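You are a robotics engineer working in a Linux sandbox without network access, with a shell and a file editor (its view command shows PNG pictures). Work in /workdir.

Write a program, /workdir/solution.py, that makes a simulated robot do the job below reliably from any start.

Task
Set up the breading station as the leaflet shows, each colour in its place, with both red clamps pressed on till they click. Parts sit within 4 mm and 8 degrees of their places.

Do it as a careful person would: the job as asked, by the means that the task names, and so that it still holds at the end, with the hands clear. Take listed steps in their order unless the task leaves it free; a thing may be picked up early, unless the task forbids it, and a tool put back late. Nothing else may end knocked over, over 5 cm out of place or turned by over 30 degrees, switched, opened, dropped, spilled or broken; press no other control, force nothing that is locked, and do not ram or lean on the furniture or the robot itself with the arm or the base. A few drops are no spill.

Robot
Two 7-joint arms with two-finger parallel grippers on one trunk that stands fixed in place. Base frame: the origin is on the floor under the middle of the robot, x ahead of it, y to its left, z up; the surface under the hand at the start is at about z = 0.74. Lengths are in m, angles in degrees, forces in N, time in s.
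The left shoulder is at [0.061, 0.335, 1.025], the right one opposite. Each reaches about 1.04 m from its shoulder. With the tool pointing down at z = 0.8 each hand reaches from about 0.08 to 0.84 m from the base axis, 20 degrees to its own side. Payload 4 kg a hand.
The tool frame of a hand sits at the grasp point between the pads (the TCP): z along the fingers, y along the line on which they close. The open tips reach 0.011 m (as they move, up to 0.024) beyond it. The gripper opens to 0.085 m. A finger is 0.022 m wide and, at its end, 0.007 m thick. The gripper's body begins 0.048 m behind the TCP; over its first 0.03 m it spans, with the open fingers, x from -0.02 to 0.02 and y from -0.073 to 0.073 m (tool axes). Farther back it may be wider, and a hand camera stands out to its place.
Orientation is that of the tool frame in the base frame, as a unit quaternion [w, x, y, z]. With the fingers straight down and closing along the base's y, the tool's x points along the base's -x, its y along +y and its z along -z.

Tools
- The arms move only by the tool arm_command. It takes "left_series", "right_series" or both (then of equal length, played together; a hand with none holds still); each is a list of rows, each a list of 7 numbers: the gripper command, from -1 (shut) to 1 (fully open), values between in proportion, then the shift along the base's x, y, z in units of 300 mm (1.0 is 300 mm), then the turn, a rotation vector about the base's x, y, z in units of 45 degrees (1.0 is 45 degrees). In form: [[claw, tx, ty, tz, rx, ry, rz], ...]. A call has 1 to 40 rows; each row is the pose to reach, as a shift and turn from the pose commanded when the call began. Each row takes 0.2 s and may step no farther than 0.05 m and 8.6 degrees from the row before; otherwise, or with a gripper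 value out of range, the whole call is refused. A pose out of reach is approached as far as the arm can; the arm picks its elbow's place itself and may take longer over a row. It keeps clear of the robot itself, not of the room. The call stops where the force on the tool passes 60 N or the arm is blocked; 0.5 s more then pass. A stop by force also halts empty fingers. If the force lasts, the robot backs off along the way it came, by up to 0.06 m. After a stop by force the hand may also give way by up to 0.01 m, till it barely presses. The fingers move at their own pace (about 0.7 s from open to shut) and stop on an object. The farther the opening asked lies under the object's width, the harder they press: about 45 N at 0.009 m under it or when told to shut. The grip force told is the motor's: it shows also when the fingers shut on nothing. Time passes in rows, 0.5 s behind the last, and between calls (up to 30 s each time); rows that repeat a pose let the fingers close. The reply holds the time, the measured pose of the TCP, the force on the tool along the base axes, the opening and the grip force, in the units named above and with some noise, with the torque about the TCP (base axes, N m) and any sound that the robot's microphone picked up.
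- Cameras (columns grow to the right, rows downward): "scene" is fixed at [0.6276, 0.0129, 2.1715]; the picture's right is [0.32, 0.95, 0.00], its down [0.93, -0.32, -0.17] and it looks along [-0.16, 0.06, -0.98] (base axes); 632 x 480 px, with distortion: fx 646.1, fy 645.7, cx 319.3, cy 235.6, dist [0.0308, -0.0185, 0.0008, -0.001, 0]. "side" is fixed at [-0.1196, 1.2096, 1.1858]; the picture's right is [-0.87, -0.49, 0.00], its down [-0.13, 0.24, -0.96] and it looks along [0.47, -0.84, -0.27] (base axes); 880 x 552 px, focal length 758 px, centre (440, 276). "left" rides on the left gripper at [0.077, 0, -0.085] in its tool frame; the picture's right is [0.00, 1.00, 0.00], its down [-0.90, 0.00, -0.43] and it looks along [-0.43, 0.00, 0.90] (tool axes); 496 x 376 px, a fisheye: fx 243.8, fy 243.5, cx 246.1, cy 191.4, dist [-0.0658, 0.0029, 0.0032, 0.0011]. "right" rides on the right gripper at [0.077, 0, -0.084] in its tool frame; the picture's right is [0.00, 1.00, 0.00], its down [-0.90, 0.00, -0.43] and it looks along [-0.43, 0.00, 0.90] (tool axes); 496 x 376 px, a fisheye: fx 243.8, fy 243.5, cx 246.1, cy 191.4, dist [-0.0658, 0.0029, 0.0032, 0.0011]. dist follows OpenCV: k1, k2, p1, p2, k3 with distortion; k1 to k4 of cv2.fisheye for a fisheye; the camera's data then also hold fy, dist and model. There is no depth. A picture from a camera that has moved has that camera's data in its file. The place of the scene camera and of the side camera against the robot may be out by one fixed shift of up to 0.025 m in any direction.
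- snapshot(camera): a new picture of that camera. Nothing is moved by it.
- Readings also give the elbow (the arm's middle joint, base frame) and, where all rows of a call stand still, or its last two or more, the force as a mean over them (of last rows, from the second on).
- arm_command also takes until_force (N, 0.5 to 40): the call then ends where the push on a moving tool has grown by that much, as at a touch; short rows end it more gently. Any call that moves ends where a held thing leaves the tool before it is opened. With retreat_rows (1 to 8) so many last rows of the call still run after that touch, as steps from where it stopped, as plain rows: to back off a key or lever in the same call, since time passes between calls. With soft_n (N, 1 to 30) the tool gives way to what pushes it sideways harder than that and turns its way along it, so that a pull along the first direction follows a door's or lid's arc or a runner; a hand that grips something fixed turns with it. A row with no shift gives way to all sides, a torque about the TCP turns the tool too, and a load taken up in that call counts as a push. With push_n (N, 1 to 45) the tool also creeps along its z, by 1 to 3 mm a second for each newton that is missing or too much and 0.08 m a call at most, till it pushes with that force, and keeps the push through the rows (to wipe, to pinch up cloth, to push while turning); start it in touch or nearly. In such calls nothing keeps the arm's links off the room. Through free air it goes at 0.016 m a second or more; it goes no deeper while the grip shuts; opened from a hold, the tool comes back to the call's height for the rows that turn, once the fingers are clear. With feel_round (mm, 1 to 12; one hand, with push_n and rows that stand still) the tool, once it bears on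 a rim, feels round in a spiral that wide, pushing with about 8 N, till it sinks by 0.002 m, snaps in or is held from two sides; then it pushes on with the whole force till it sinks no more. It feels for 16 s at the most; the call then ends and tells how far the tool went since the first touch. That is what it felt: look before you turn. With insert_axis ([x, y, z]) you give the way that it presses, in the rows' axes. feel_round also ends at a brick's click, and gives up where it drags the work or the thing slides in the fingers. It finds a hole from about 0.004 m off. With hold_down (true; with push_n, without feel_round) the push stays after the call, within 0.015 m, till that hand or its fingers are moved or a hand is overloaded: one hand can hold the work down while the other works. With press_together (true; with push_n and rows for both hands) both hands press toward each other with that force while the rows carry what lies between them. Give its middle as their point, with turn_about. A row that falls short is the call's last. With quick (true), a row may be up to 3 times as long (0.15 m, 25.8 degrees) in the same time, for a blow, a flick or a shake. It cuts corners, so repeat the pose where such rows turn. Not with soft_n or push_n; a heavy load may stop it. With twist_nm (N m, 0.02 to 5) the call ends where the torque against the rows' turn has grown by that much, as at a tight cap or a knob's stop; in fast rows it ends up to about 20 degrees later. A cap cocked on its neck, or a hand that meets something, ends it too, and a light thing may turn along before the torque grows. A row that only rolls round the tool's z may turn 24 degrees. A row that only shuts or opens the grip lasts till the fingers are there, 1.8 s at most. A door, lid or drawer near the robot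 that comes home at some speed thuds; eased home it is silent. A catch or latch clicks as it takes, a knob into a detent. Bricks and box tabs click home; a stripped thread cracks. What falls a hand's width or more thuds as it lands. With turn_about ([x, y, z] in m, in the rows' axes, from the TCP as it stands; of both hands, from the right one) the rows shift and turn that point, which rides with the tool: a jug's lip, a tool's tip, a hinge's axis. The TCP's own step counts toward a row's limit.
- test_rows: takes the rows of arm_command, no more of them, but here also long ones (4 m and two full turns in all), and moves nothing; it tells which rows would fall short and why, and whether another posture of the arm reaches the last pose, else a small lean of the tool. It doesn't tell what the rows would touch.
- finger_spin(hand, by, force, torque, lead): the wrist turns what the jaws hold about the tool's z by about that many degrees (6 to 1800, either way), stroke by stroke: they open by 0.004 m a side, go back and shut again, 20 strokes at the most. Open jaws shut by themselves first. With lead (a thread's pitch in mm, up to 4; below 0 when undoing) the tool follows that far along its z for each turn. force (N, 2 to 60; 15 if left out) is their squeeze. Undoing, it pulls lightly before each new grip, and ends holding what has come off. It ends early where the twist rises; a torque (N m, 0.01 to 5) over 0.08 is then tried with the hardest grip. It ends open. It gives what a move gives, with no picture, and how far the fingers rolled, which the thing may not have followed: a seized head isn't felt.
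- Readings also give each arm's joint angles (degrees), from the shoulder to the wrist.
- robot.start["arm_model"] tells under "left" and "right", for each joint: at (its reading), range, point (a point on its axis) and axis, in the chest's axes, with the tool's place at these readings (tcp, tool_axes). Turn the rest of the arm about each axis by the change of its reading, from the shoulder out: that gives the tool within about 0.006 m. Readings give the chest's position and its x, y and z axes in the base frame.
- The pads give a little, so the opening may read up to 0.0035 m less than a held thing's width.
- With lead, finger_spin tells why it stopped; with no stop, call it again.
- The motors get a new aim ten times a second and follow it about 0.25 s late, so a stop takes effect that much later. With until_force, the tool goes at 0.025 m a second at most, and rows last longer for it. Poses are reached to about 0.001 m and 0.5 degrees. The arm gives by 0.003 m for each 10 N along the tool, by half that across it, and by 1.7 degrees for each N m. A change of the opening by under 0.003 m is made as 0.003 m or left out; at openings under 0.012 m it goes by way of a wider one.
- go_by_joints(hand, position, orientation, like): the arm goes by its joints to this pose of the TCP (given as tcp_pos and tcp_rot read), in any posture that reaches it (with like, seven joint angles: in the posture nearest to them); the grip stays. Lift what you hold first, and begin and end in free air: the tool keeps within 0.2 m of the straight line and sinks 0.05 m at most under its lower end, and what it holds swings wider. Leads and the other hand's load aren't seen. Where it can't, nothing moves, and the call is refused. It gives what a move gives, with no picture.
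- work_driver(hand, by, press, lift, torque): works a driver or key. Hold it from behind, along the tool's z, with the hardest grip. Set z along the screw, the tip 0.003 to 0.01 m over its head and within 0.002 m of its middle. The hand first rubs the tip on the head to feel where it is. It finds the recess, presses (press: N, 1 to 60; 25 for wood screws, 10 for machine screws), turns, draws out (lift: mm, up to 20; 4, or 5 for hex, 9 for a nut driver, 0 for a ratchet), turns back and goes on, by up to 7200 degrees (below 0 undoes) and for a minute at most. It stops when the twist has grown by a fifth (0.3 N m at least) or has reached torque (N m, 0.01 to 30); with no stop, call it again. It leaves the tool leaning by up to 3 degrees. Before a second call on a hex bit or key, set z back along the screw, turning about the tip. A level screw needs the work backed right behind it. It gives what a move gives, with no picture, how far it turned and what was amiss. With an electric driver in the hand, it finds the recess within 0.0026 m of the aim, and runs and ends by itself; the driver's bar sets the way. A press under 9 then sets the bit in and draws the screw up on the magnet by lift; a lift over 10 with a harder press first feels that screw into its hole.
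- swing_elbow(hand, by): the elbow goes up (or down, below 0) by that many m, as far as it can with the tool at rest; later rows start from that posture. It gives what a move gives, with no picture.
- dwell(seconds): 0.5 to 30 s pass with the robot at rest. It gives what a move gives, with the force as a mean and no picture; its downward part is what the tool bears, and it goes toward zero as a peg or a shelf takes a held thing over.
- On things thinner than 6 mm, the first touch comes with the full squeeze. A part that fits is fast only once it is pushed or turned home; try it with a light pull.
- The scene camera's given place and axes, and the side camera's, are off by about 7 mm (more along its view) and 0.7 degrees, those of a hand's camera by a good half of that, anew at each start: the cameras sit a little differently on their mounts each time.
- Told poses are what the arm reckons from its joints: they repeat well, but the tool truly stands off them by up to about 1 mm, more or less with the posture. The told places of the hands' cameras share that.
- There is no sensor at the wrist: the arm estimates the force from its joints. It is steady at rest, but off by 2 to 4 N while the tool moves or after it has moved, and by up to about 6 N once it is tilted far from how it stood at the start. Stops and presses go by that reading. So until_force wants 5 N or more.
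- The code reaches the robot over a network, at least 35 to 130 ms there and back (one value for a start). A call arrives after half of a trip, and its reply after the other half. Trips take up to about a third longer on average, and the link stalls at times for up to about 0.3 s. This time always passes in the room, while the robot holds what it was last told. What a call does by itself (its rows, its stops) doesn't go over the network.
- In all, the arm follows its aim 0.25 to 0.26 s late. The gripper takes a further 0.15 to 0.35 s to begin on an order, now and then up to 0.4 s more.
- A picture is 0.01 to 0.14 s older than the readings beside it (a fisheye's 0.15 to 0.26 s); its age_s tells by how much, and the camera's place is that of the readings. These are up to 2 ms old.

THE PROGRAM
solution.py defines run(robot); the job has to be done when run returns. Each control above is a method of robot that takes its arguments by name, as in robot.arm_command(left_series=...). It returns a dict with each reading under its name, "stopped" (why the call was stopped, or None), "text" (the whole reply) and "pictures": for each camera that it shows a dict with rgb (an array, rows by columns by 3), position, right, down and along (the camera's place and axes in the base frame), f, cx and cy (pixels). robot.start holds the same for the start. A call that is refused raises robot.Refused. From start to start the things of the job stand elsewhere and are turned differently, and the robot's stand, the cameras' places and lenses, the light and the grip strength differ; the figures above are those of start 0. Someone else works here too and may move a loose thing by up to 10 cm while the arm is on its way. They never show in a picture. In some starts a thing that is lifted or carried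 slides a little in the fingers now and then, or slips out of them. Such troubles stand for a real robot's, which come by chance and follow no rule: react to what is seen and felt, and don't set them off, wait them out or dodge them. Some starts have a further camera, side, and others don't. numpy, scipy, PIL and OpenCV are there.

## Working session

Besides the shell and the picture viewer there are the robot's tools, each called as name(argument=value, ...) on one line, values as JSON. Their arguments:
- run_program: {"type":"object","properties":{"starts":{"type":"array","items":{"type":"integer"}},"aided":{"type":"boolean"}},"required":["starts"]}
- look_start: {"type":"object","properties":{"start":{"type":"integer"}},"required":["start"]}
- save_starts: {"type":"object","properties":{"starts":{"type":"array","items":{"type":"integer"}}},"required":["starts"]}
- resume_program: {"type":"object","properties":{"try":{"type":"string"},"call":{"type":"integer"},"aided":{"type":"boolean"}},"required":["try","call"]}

Start 0 reads:
t: 0.0
left_tcp_pos: [0.4408, 0.1301, 1.0611]
left_tcp_rot: [0.0, 0.0, 1.0, 0.0]
left_contact_force: [0.0, 0.0, 0.0]
left_moment: [0.0, 0.0, 0.0]
left_gripper_width: 0.0852
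left_grasp_force: 0.0
left_joint angles: [6.6, 19.4, -29.8, 82.9, 9.6, 80.3, 143.3]
left_elbow: [0.196, 0.3198, 1.423]
right_tcp_pos: [0.461, -0.2877, 1.0534]
right_tcp_rot: [0.0, 0.0, 1.0, 0.0]
right_contact_force: [0.0, 0.0, 0.0]
right_moment: [0.0, 0.0, 0.0]
right_gripper_width: 0.0852
right_grasp_force: 0.1
right_joint angles: [-42.6, 35.4, -83.7, 88.3, 35.2, 87.7, 138.7]
right_elbow: [0.2279, -0.499, 1.372]
chest position: [-0.0001, 0.0001, 1.0248]
chest axes: [[1.0, 0.0004, 0.0], [-0.0004, 1.0, 0.0], [0.0, 0.0, 1.0]]
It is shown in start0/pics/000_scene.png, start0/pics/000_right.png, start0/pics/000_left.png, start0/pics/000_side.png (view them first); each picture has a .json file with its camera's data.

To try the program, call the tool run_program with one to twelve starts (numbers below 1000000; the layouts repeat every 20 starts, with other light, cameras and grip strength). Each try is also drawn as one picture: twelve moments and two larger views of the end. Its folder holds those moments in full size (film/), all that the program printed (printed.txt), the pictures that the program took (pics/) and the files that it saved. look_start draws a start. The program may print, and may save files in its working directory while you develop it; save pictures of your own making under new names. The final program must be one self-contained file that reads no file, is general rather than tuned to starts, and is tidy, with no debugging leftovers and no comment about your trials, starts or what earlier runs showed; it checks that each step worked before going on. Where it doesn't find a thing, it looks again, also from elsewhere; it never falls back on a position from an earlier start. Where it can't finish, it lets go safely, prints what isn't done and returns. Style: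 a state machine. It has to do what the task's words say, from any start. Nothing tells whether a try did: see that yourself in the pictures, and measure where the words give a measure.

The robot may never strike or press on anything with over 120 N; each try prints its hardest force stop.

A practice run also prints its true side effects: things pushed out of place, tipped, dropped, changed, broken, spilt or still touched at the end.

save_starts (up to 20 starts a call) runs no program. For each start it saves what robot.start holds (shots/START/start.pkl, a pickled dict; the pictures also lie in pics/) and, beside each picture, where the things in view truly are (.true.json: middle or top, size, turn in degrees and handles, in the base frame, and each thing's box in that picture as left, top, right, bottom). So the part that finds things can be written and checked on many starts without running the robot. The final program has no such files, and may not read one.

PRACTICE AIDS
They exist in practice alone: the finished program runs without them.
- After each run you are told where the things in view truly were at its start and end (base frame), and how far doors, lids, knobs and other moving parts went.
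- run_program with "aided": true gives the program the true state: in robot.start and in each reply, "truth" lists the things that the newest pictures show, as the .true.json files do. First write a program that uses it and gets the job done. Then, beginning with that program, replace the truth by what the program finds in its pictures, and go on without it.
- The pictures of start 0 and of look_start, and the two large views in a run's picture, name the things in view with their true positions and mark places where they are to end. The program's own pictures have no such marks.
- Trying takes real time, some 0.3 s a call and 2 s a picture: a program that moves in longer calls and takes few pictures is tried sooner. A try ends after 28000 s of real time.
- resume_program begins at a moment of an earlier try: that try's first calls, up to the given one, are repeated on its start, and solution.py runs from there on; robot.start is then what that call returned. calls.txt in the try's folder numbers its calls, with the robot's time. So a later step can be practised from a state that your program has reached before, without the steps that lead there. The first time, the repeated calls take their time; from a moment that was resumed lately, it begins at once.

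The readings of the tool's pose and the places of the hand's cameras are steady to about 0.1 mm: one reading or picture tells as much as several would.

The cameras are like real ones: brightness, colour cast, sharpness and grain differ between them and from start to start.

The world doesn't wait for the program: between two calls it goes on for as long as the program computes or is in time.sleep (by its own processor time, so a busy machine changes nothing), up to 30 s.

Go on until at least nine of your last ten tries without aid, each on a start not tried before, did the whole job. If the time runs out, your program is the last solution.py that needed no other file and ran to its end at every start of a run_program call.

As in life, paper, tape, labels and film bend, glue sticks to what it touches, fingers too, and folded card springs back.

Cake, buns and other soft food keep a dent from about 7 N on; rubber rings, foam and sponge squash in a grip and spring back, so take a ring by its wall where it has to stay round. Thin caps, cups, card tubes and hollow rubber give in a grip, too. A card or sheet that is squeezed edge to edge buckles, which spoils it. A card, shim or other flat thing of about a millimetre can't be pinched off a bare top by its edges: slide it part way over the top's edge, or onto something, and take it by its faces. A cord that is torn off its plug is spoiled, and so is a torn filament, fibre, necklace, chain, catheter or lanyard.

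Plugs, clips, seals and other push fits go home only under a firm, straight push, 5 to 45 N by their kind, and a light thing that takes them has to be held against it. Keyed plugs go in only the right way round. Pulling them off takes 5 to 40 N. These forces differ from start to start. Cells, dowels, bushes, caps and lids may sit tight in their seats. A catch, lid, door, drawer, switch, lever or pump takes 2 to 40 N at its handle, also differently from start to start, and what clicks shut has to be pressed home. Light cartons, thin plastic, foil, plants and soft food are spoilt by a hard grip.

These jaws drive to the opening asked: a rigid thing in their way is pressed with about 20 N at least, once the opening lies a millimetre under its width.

```bash
cd /workdir; ls -laR . | head -50; cat start0/pics/*.json; nproc; free -g; python3 -c "import cv2, scipy, numpy; print(cv2.__version__, scipy.__version__, numpy.__version__)"; pip list 2>/dev/null
```

```text
.:
total 16
drwxr-xr-x  4 agent agent 4096 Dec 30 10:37 .
drwxr-xr-x 22 root  root  4096 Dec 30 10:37 ..
drwxr-xr-x  2 agent agent 4096 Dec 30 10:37 pics
drwxr-xr-x  3 agent agent 4096 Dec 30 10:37 start0

./pics:
total 8
drwxr-xr-x 2 agent agent 4096 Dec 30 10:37 .
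drwxr-xr-x 4 agent agent 4096 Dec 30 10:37 ..

./start0:
total 12
drwxr-xr-x 3 agent agent 4096 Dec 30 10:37 .
drwxr-xr-x 4 agent agent 4096 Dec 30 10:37 ..
drwxr-xr-x 2 agent agent 4096 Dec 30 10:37 pics

./start0/pics:
total 1804
drwxr-xr-x 2 agent agent   4096 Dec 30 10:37 .
drwxr-xr-x 3 agent agent   4096 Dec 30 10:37 ..
-rw-r--r-- 1 agent agent    271 Jan  1  1970 000_left.json
-rw-r--r-- 1 agent agent 336432 Jan  1  1970 000_left.png
-rw-r--r-- 1 agent agent    271 Jan  1  1970 000_right.json
-rw-r--r-- 1 agent agent 319821 Jan  1  1970 000_right.png
-rw-r--r-- 1 agent agent    275 Jan  1  1970 000_scene.json
-rw-r--r-- 1 agent agent 505645 Jan  1  1970 000_scene.png
-rw-r--r-- 1 agent agent    200 Jan  1  1970 000_side.json
-rw-r--r-- 1 agent agent 649409 Jan  1  1970 000_side.png
{"position": [0.3642, 0.1306, 1.1463], "right": [0.0012, 1.0, 0.0004], "down": [0.9027, -0.0013, 0.4302], "along": [0.4302, -0.0002, -0.9027], "f": 243.8, "cx": 246.1, "cy": 191.4, "fy": 243.5, "dist": [-0.0658, 0.0029, 0.0032, 0.0011], "model": "fisheye", "age_s": 0.18}{"position": [0.385, -0.2875, 1.1386], "right": [0.0013, 1.0, 0.0009], "down": [0.9023, -0.0016, 0.4312], "along": [0.4312, 0.0003, -0.9023], "f": 243.8, "cx": 246.1, "cy": 191.4, "fy": 243.5, "dist": [-0.0658, 0.0029, 0.0032, 0.0011], "model": "fisheye", "age_s": 0.208}{"position": [0.6276, 0.0129, 2.1715], "right": [0.3216, 0.9469, 0.0], "down": [0.9326, -0.3167, -0.1733], "along": [-0.1641, 0.0557, -0.9849], "f": 646.1, "cx": 319.3, "cy": 235.6, "fy": 645.7, "dist": [0.0308, -0.0185, 0.0008, -0.001, 0], "model": "radial", "age_s": 0.091}{"position": [-0.1196, 1.2096, 1.1858], "right": [-0.8716, -0.4903, 0.0], "down": [-0.1331, 0.2366, -0.9625], "along": [0.4718, -0.8389, -0.2714], "f": 758.3, "cx": 440.0, "cy": 276.0,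 "age_s": 0.077}2
               total        used        free      shared  buff/cache   available
Mem:               3           0           3           0           0           3
Swap:              0           0           0
4.12.0 1.16.1 2.3.5
```

View /workdir/start0/pics/000_scene.png

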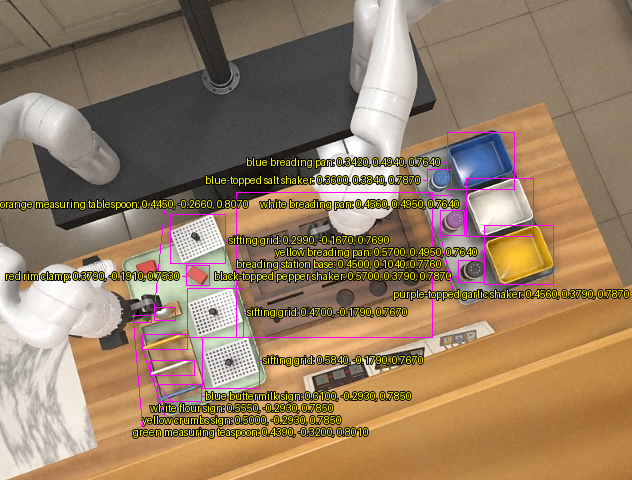

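View /workdir/start0/pics/000_right.png

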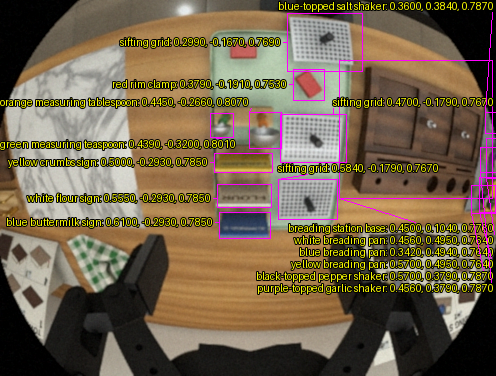

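View /workdir/start0/pics/000_left.png

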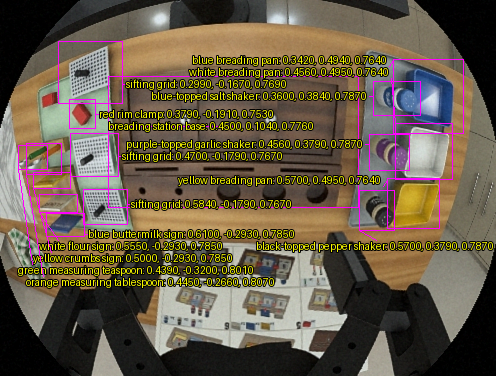

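View /workdir/start0/pics/000_side.png

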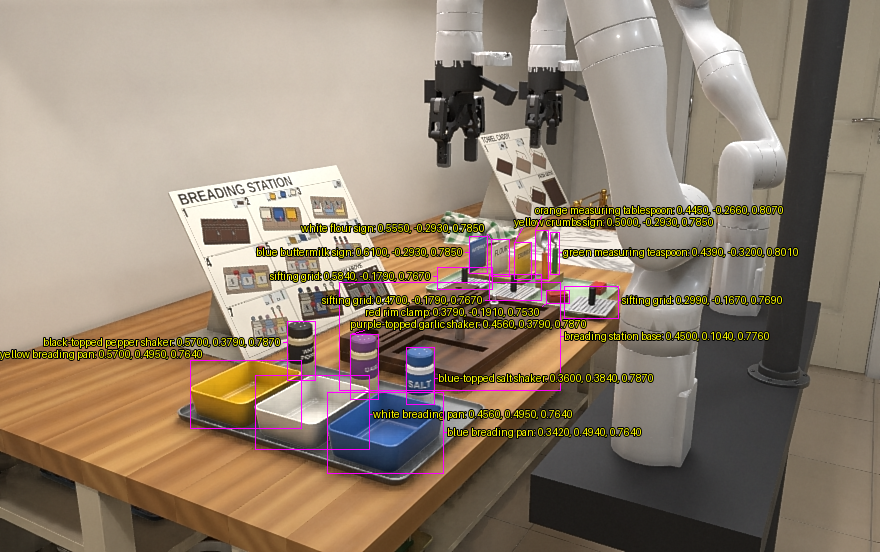

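save_starts(starts=[0,1,2,3,4,5,6,7,8,9,10,11,12,13,14,15,16,17,18,19])

```text
shots/0: start.pkl, pics/000_scene.true.json, pics/000_right.true.json, pics/000_left.true.json, pics/000_side.true.json
shots/1: start.pkl, pics/000_scene.true.json, pics/000_right.true.json, pics/000_left.true.json, pics/000_side.true.json
shots/2: start.pkl, pics/000_scene.true.json, pics/000_right.true.json, pics/000_left.true.json, pics/000_side.true.json
shots/3: start.pkl, pics/000_scene.true.json, pics/000_right.true.json, pics/000_left.true.json, pics/000_side.true.json
shots/4: start.pkl, pics/000_scene.true.json, pics/000_right.true.json, pics/000_left.true.json, pics/000_side.true.json
shots/5: start.pkl, pics/000_scene.true.json, pics/000_right.true.json, pics/000_left.true.json, pics/000_side.true.json
shots/6: start.pkl, pics/000_scene.true.json, pics/000_right.true.json, pics/000_left.true.json, pics/000_side.true.json
shots/7: start.pkl, pics/000_scene.true.json, pics/000_right.true.json, pics/000_left.true.json, pics/000_side.true.json
shots/8: start.pkl, pics/000_scene.true.json, pics/000_right.true.json, pics/000_left.true.json, pics/000_side.true.json
shots/9: start.pkl, pics/000_scene.true.json, pics/000_right.true.json, pics/000_left.true.json, pics/000_side.true.json
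shots/10: start.pkl, pics/000_scene.true.json, pics/000_right.true.json, pics/000_left.true.json, pics/000_side.true.json
shots/11: start.pkl, pics/000_scene.true.json, pics/000_right.true.json, pics/000_left.true.json, pics/000_side.true.json
shots/12: start.pkl, pics/000_scene.true.json, pics/000_right.true.json, pics/000_left.true.json, pics/000_side.true.json
shots/13: start.pkl, pics/000_scene.true.json, pics/000_right.true.json, pics/000_left.true.json, pics/000_side.true.json
shots/14: start.pkl, pics/000_scene.true.json, pics/000_right.true.json, pics/000_left.true.json, pics/000_side.true.json
shots/15: start.pkl, pics/000_scene.true.json, pics/000_right.true.json, pics/000_left.true.json, pics/000_side.true.json
shots/16: start.pkl, pics/000_scene.true.json, pics/000_right.true.json, pics/000_left.true.json, pics/000_side.true.json
shots/17: start.pkl, pics/000_scene.true.json, pics/000_right.true.json, pics/000_left.true.json, pics/000_side.true.json
shots/18: start.pkl, pics/000_scene.true.json, pics/000_right.true.json, pics/000_left.true.json, pics/000_side.true.json
shots/19: start.pkl, pics/000_scene.true.json, pics/000_right.true.json, pics/000_left.true.json, pics/000_side.true.json
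```

```bash
cd /workdir; ls -R shots/0 shots/1; for f in shots/0/pics/*scene.true.json; do cat $f; done; python3 -c "
import pickle
d=pickle.load(open('shots/0/start.pkl','rb'))
for k,v in d.items():
    if k=='pictures':
        for c,p in v.items(): print(c,{a:(b if a!='rgb' else b.shape) for a,b in p.items()})
    else: print(k,v)
"
```

```text
shots/0:
pics
start.pkl

shots/0/pics:
000_left.json
000_left.png
000_left.true.json
000_right.json
000_right.png
000_right.true.json
000_scene.json
000_scene.png
000_scene.true.json
000_side.json
000_side.png
000_side.true.json

shots/1:
pics
start.pkl

shots/1/pics:
000_left.json
000_left.png
000_left.true.json
000_right.json
000_right.png
000_right.true.json
000_scene.json
000_scene.png
000_scene.true.json
000_side.json
000_side.png
000_side.true.json
{"time_s": 0.0, "things": [{"name": "breading station base", "centre": [0.45, 0.104, 0.776], "size": [0.38, 0.225, 0.073], "yaw": -91.0, "tilt": 0, "foot_top_z": [0.74, 0.813], "box": [236, 192, 432, 337]}, {"name": "white breading pan", "centre": [0.456, 0.495, 0.764], "size": [0.1, 0.125, 0.04], "yaw": 0.0, "tilt": 0, "foot_top_z": [0.744, 0.784], "box": [466, 178, 533, 236]}, {"name": "sifting grid", "centre": [0.584, -0.179, 0.767], "size": [0.08, 0.104, 0.046], "yaw": 0.0, "tilt": 0, "foot_top_z": [0.744, 0.79], "box": [202, 337, 259, 388]}, {"name": "white flour sign", "centre": [0.555, -0.293, 0.785], "size": [0.08, 0.005, 0.082], "yaw": -90.0, "tilt": 0, "foot_top_z": [0.744, 0.826], "box": [150, 360, 194, 375]}, {"name": "blue breading pan", "centre": [0.342, 0.494, 0.764], "size": [0.1, 0.125, 0.04], "yaw": 0.0, "tilt": 0, "foot_top_z": [0.744, 0.784], "box": [447, 132, 514, 189]}, {"name": "sifting grid", "centre": [0.47, -0.179, 0.767], "size": [0.08, 0.104, 0.046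], "yaw": 0.0, "tilt": 0, "foot_top_z": [0.744, 0.79], "box": [187, 288, 243, 337]}, {"name": "blue buttermilk sign", "centre": [0.61, -0.293, 0.785], "size": [0.08, 0.005, 0.082], "yaw": -90.0, "tilt": 0, "foot_top_z": [0.744, 0.826], "box": [157, 384, 201, 401]}, {"name": "yellow breading pan", "centre": [0.57, 0.495, 0.764], "size": [0.1, 0.125, 0.04], "yaw": 0.0, "tilt": 0, "foot_top_z": [0.744, 0.784], "box": [484, 225, 553, 284]}, {"name": "sifting grid", "centre": [0.299, -0.167, 0.769], "size": [0.08, 0.104, 0.046], "yaw": 4.0, "tilt": 0, "foot_top_z": [0.746, 0.792], "box": [170, 214, 225, 263]}, {"name": "yellow crumbs sign", "centre": [0.5, -0.293, 0.785], "size": [0.08, 0.005, 0.082], "yaw": -90.0, "tilt": 0, "foot_top_z": [0.744, 0.826], "box": [142, 334, 187, 349]}, {"name": "blue-topped salt shaker", "centre": [0.36, 0.384, 0.787], "size": [0.038, 0.038, 0.086], "yaw": 30.0, "tilt": 0, "foot_top_z": [0.744, 0.83], "box": [427, 169, 451, 195]}, {"name": "black-topped pepper shaker", "centre": [0.57, 0.379, 0.787], "size": [0.038, 0.038, 0.086], "yaw": -90.0, "tilt": 0, "foot_top_z": [0.744, 0.83], "box": [458, 260, 484, 282]}, {"name": "purple-topped garlic shaker", "centre": [0.456, 0.379, 0.787], "size": [0.038, 0.038, 0.086], "yaw": -90.0, "tilt": 0, "foot_top_z": [0.744, 0.83], "box": [440, 210, 464, 235]}, {"name": "green measuring teaspoon", "centre": [0.439, -0.32, 0.801], "size": [0.027, 0.02, 0.114], "yaw": -90.0, "tilt": 0, "foot_top_z": [0.744, 0.858], "box": [133, 315, 151, 322]}, {"name": "orange measuring tablespoon", "centre": [0.445, -0.266, 0.807], "size": [0.039, 0.026, 0.126], "yaw": -90.0, "tilt": 3, "foot_top_z": [0.743, 0.871], "box": [154, 307, 175, 320]}, {"name": "red rim clamp", "centre": [0.379, -0.191, 0.753], "size": [0.04, 0.026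, 0.019], "yaw": -142.0, "tilt": 0, "foot_top_z": [0.744, 0.763], "box": [186, 265, 209, 285]}]}stopped None
text t: 0.0
left_tcp_pos: [0.4408, 0.1301, 1.0611]
left_tcp_rot: [0.0, 0.0, 1.0, 0.0]
left_contact_force: [0.0, 0.0, 0.0]
left_moment: [0.0, 0.0, 0.0]
left_gripper_width: 0.0852
left_grasp_force: 0.0
left_joint angles: [6.6, 19.4, -29.8, 82.9, 9.6, 80.3, 143.3]
left_elbow: [0.196, 0.3198, 1.423]
right_tcp_pos: [0.461, -0.2877, 1.0534]
right_tcp_rot: [0.0, 0.0, 1.0, 0.0]
right_contact_force: [0.0, 0.0, 0.0]
right_moment: [0.0, 0.0, 0.0]
right_gripper_width: 0.0852
right_grasp_force: 0.1
right_joint angles: [-42.6, 35.4, -83.7, 88.3, 35.2, 87.7, 138.7]
right_elbow: [0.2279, -0.499, 1.372]
chest position: [-0.0001, 0.0001, 1.0248]
chest axes: [[1.0, 0.0004, 0.0], [-0.0004, 1.0, 0.0], [0.0, 0.0, 1.0]]
t 0.0
left_tcp_pos [0.4408, 0.1301, 1.0611]
left_tcp_rot [0.0, 0.0, 1.0, 0.0]
left_contact_force [0.0, 0.0, 0.0]
left_moment [0.0, 0.0, 0.0]
left_gripper_width 0.0852
left_grasp_force 0.0
left_joint angles [6.6, 19.4, -29.8, 82.9, 9.6, 80.3, 143.3]
left_elbow [0.196, 0.3198, 1.423]
right_tcp_pos [0.461, -0.2877, 1.0534]
right_tcp_rot [0.0, 0.0, 1.0, 0.0]
right_contact_force [0.0, 0.0, 0.0]
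right_moment [0.0, 0.0, 0.0]
right_gripper_width 0.0852
right_grasp_force 0.1
right_joint angles [-42.6, 35.4, -83.7, 88.3, 35.2, 87.7, 138.7]
right_elbow [0.2279, -0.499, 1.372]
chest position [-0.0001, 0.0001, 1.0248]
chest axes [[1.0, 0.0004, 0.0], [-0.0004, 1.0, 0.0], [0.0, 0.0, 1.0]]
scene {'position': array([0.6276, 0.0129, 2.1715]), 'right': array([0.3216, 0.9469, 0.    ]), 'down': array([ 0.9326, -0.3167, -0.1733]), 'along': array([-0.1641,  0.0557, -0.9849]), 'f': 646.1, 'cx': 319.3, 'cy': 235.6, 'fy': 645.7, 'dist': array([ 0.0308, -0.0185,  0.0008, -0.001 ,  0.    ]), 'model': 'radial', 'age_s': 0.091, 'rgb': (480, 632, 3)}
right {'position': array([ 0.385 , -0.2875,  1.1386]), 'right': array([1.3e-03, 1.0e+00, 9.0e-04]), 'down': array([ 0.9023, -0.0016,  0.4312]), 'along': array([ 4.312e-01,  3.000e-04, -9.023e-01]), 'f': 243.8, 'cx': 246.1, 'cy': 191.4, 'fy': 243.5, 'dist': array([-0.0658,  0.0029,  0.0032,  0.0011]), 'model': 'fisheye', 'age_s': 0.208, 'rgb': (376, 496, 3)}
left {'position': array([0.3642, 0.1306, 1.1463]), 'right': array([1.2e-03, 1.0e+00, 4.0e-04]), 'down': array([ 0.9027, -0.0013,  0.4302]), 'along': array([ 4.302e-01, -2.000e-04, -9.027e-01]), 'f': 243.8, 'cx': 246.1, 'cy': 191.4, 'fy': 243.5, 'dist': array([-0.0658,  0.0029,  0.0032,  0.0011]), 'model': 'fisheye', 'age_s': 0.18, 'rgb': (376, 496, 3)}
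side {'position': array([-0.1196,  1.2096,  1.1858]), 'right': array([-0.8716, -0.4903,  0.    ]), 'down': array([-0.1331,  0.2366, -0.9625]), 'along': array([ 0.4718, -0.8389, -0.2714]), 'f': 758.3, 'cx': 440.0, 'cy': 276.0, 'age_s': 0.077, 'rgb': (552, 880, 3)}
arm_model {'left': {'at': [6.65, 19.36, -29.78, 82.95, 9.6, 80.25, 143.34], 'range': [[-175.0, 175.0], [-126.0, 126.0], [-175.0, 175.0], [2.0, 145.0], [-175.0, 175.0], [-117.0, 117.0], [-175.0, 175.0]], 'point': [[0.06, 0.33, -0.1284], [0.0606, 0.3353, 0.0], [0.1306, 0.3336, 0.1985], [0.1963, 0.3204, 0.398], [0.3575, 0.1926, 0.3637], [0.4411, 0.1301, 0.3457], [0.4409, 0.13, 0.1783]], 'axis': [[0.0, 0.0, -1.0], [0.1158, 0.9933, 0.0], [0.3293, -0.0384, 0.9435], [0.566, 0.8078, -0.1647], [0.7905, -0.5884, -0.1697], [0.597, 0.8022, -0.0003], [-0.0005, 0.0, -1.0]], 'slides': [False, False, False, False, False, False, False], 'tcp': [0.4408, 0.13, 0.0362], 'tool_axes': [[-1.0, -0.0001, 0.0005], [-0.0001, 1.0, 0.0], [-0.0005, 0.0, -1.0]]}, 'right': {'at': [-42.58, 35.39, -83.69, 88.25, 35.17, 87.73, 138.72], 'range': [[-175.0, 175.0], [-126.0, 126.0], [-175.0, 175.0], [2.0, 145.0], [-175.0, 175.0], [-117.0, 117.0], [-175.0, 175.0]], 'point': [[0.06, -0.33, -0.1284], [0.0564, -0.334, 0.0], [0.1418, -0.4211, 0.1715], [0.2281, -0.4995, 0.3467], [0.3814, -0.3581, 0.3423], [0.4608, -0.2882, 0.3382], [0.4608, -0.2879, 0.1708]], 'axis': [[0.0, 0.0, 1.0], [0.6766, 0.7364, 0.0], [-0.4264, 0.3918, -0.8153], [-0.5224, 0.6291, 0.5756], [-0.7511, -0.6591, 0.0387], [-0.6596, 0.7517, 0.0], [-0.0007, -0.0006, 1.0]], 'slides': [False, False, False, False, False, False, False], 'tcp': [0.4609, -0.2879, 0.0287], 'tool_axes': [[-1.0, 0.0003, -0.0007], [0.0003, 1.0, 0.0006], [0.0007, 0.0006, -1.0]]}}
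```

```bash
cd /workdir; mkdir -p dev view; cat > dev/mont.py <<'E'
import cv2,numpy as np,sys
def mont(files,cols,out,scale=1.0,labels=None):
    ims=[cv2.imread(f) if isinstance(f,str) else f for f in files]
    ims=[cv2.resize(i,None,fx=scale,fy=scale,interpolation=cv2.INTER_CUBIC if scale>1 else cv2.INTER_AREA) for i in ims]
    h=max(i.shape[0] for i in ims);w=max(i.shape[1] for i in ims)
    rows=(len(ims)+cols-1)//cols
    M=np.zeros((rows*h,cols*w,3),np.uint8)
    for k,i in enumerate(ims):
        i=i.copy()
        if labels: cv2.putText(i,str(labels[k]),(5,20),0,0.6,(0,255,0),2)
        M[k//cols*h:k//cols*h+i.shape[0],k%cols*w:k%cols*w+i.shape[1]]=i
    cv2.imwrite(out,M)
E
cd dev; python3 -c "
from mont import *
for a in range(4):
    r=range(a*6,min(20,a*6+6))
    mont([f'../shots/{i}/pics/000_scene.png' for i in r],3,f'../view/scenes{a}.png',1,list(r))
im=cv2.imread('../shots/0/pics/000_side.png')
cv2.imwrite('../view/leaf0.png',cv2.resize(im[150:380,150:420],None,fx=5,fy=5,interpolation=cv2.INTER_CUBIC))
"; ls ../shots/*/pics/*side.png
```

```text
../shots/0/pics/000_side.png
../shots/1/pics/000_side.png
../shots/10/pics/000_side.png
../shots/11/pics/000_side.png
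../shots/12/pics/000_side.png
../shots/13/pics/000_side.png
../shots/14/pics/000_side.png
../shots/15/pics/000_side.png
../shots/16/pics/000_side.png
../shots/17/pics/000_side.png
../shots/18/pics/000_side.png
../shots/19/pics/000_side.png
../shots/2/pics/000_side.png
../shots/3/pics/000_side.png
../shots/4/pics/000_side.png
../shots/5/pics/000_side.png
../shots/6/pics/000_side.png
../shots/7/pics/000_side.png
../shots/8/pics/000_side.png
../shots/9/pics/000_side.png
```

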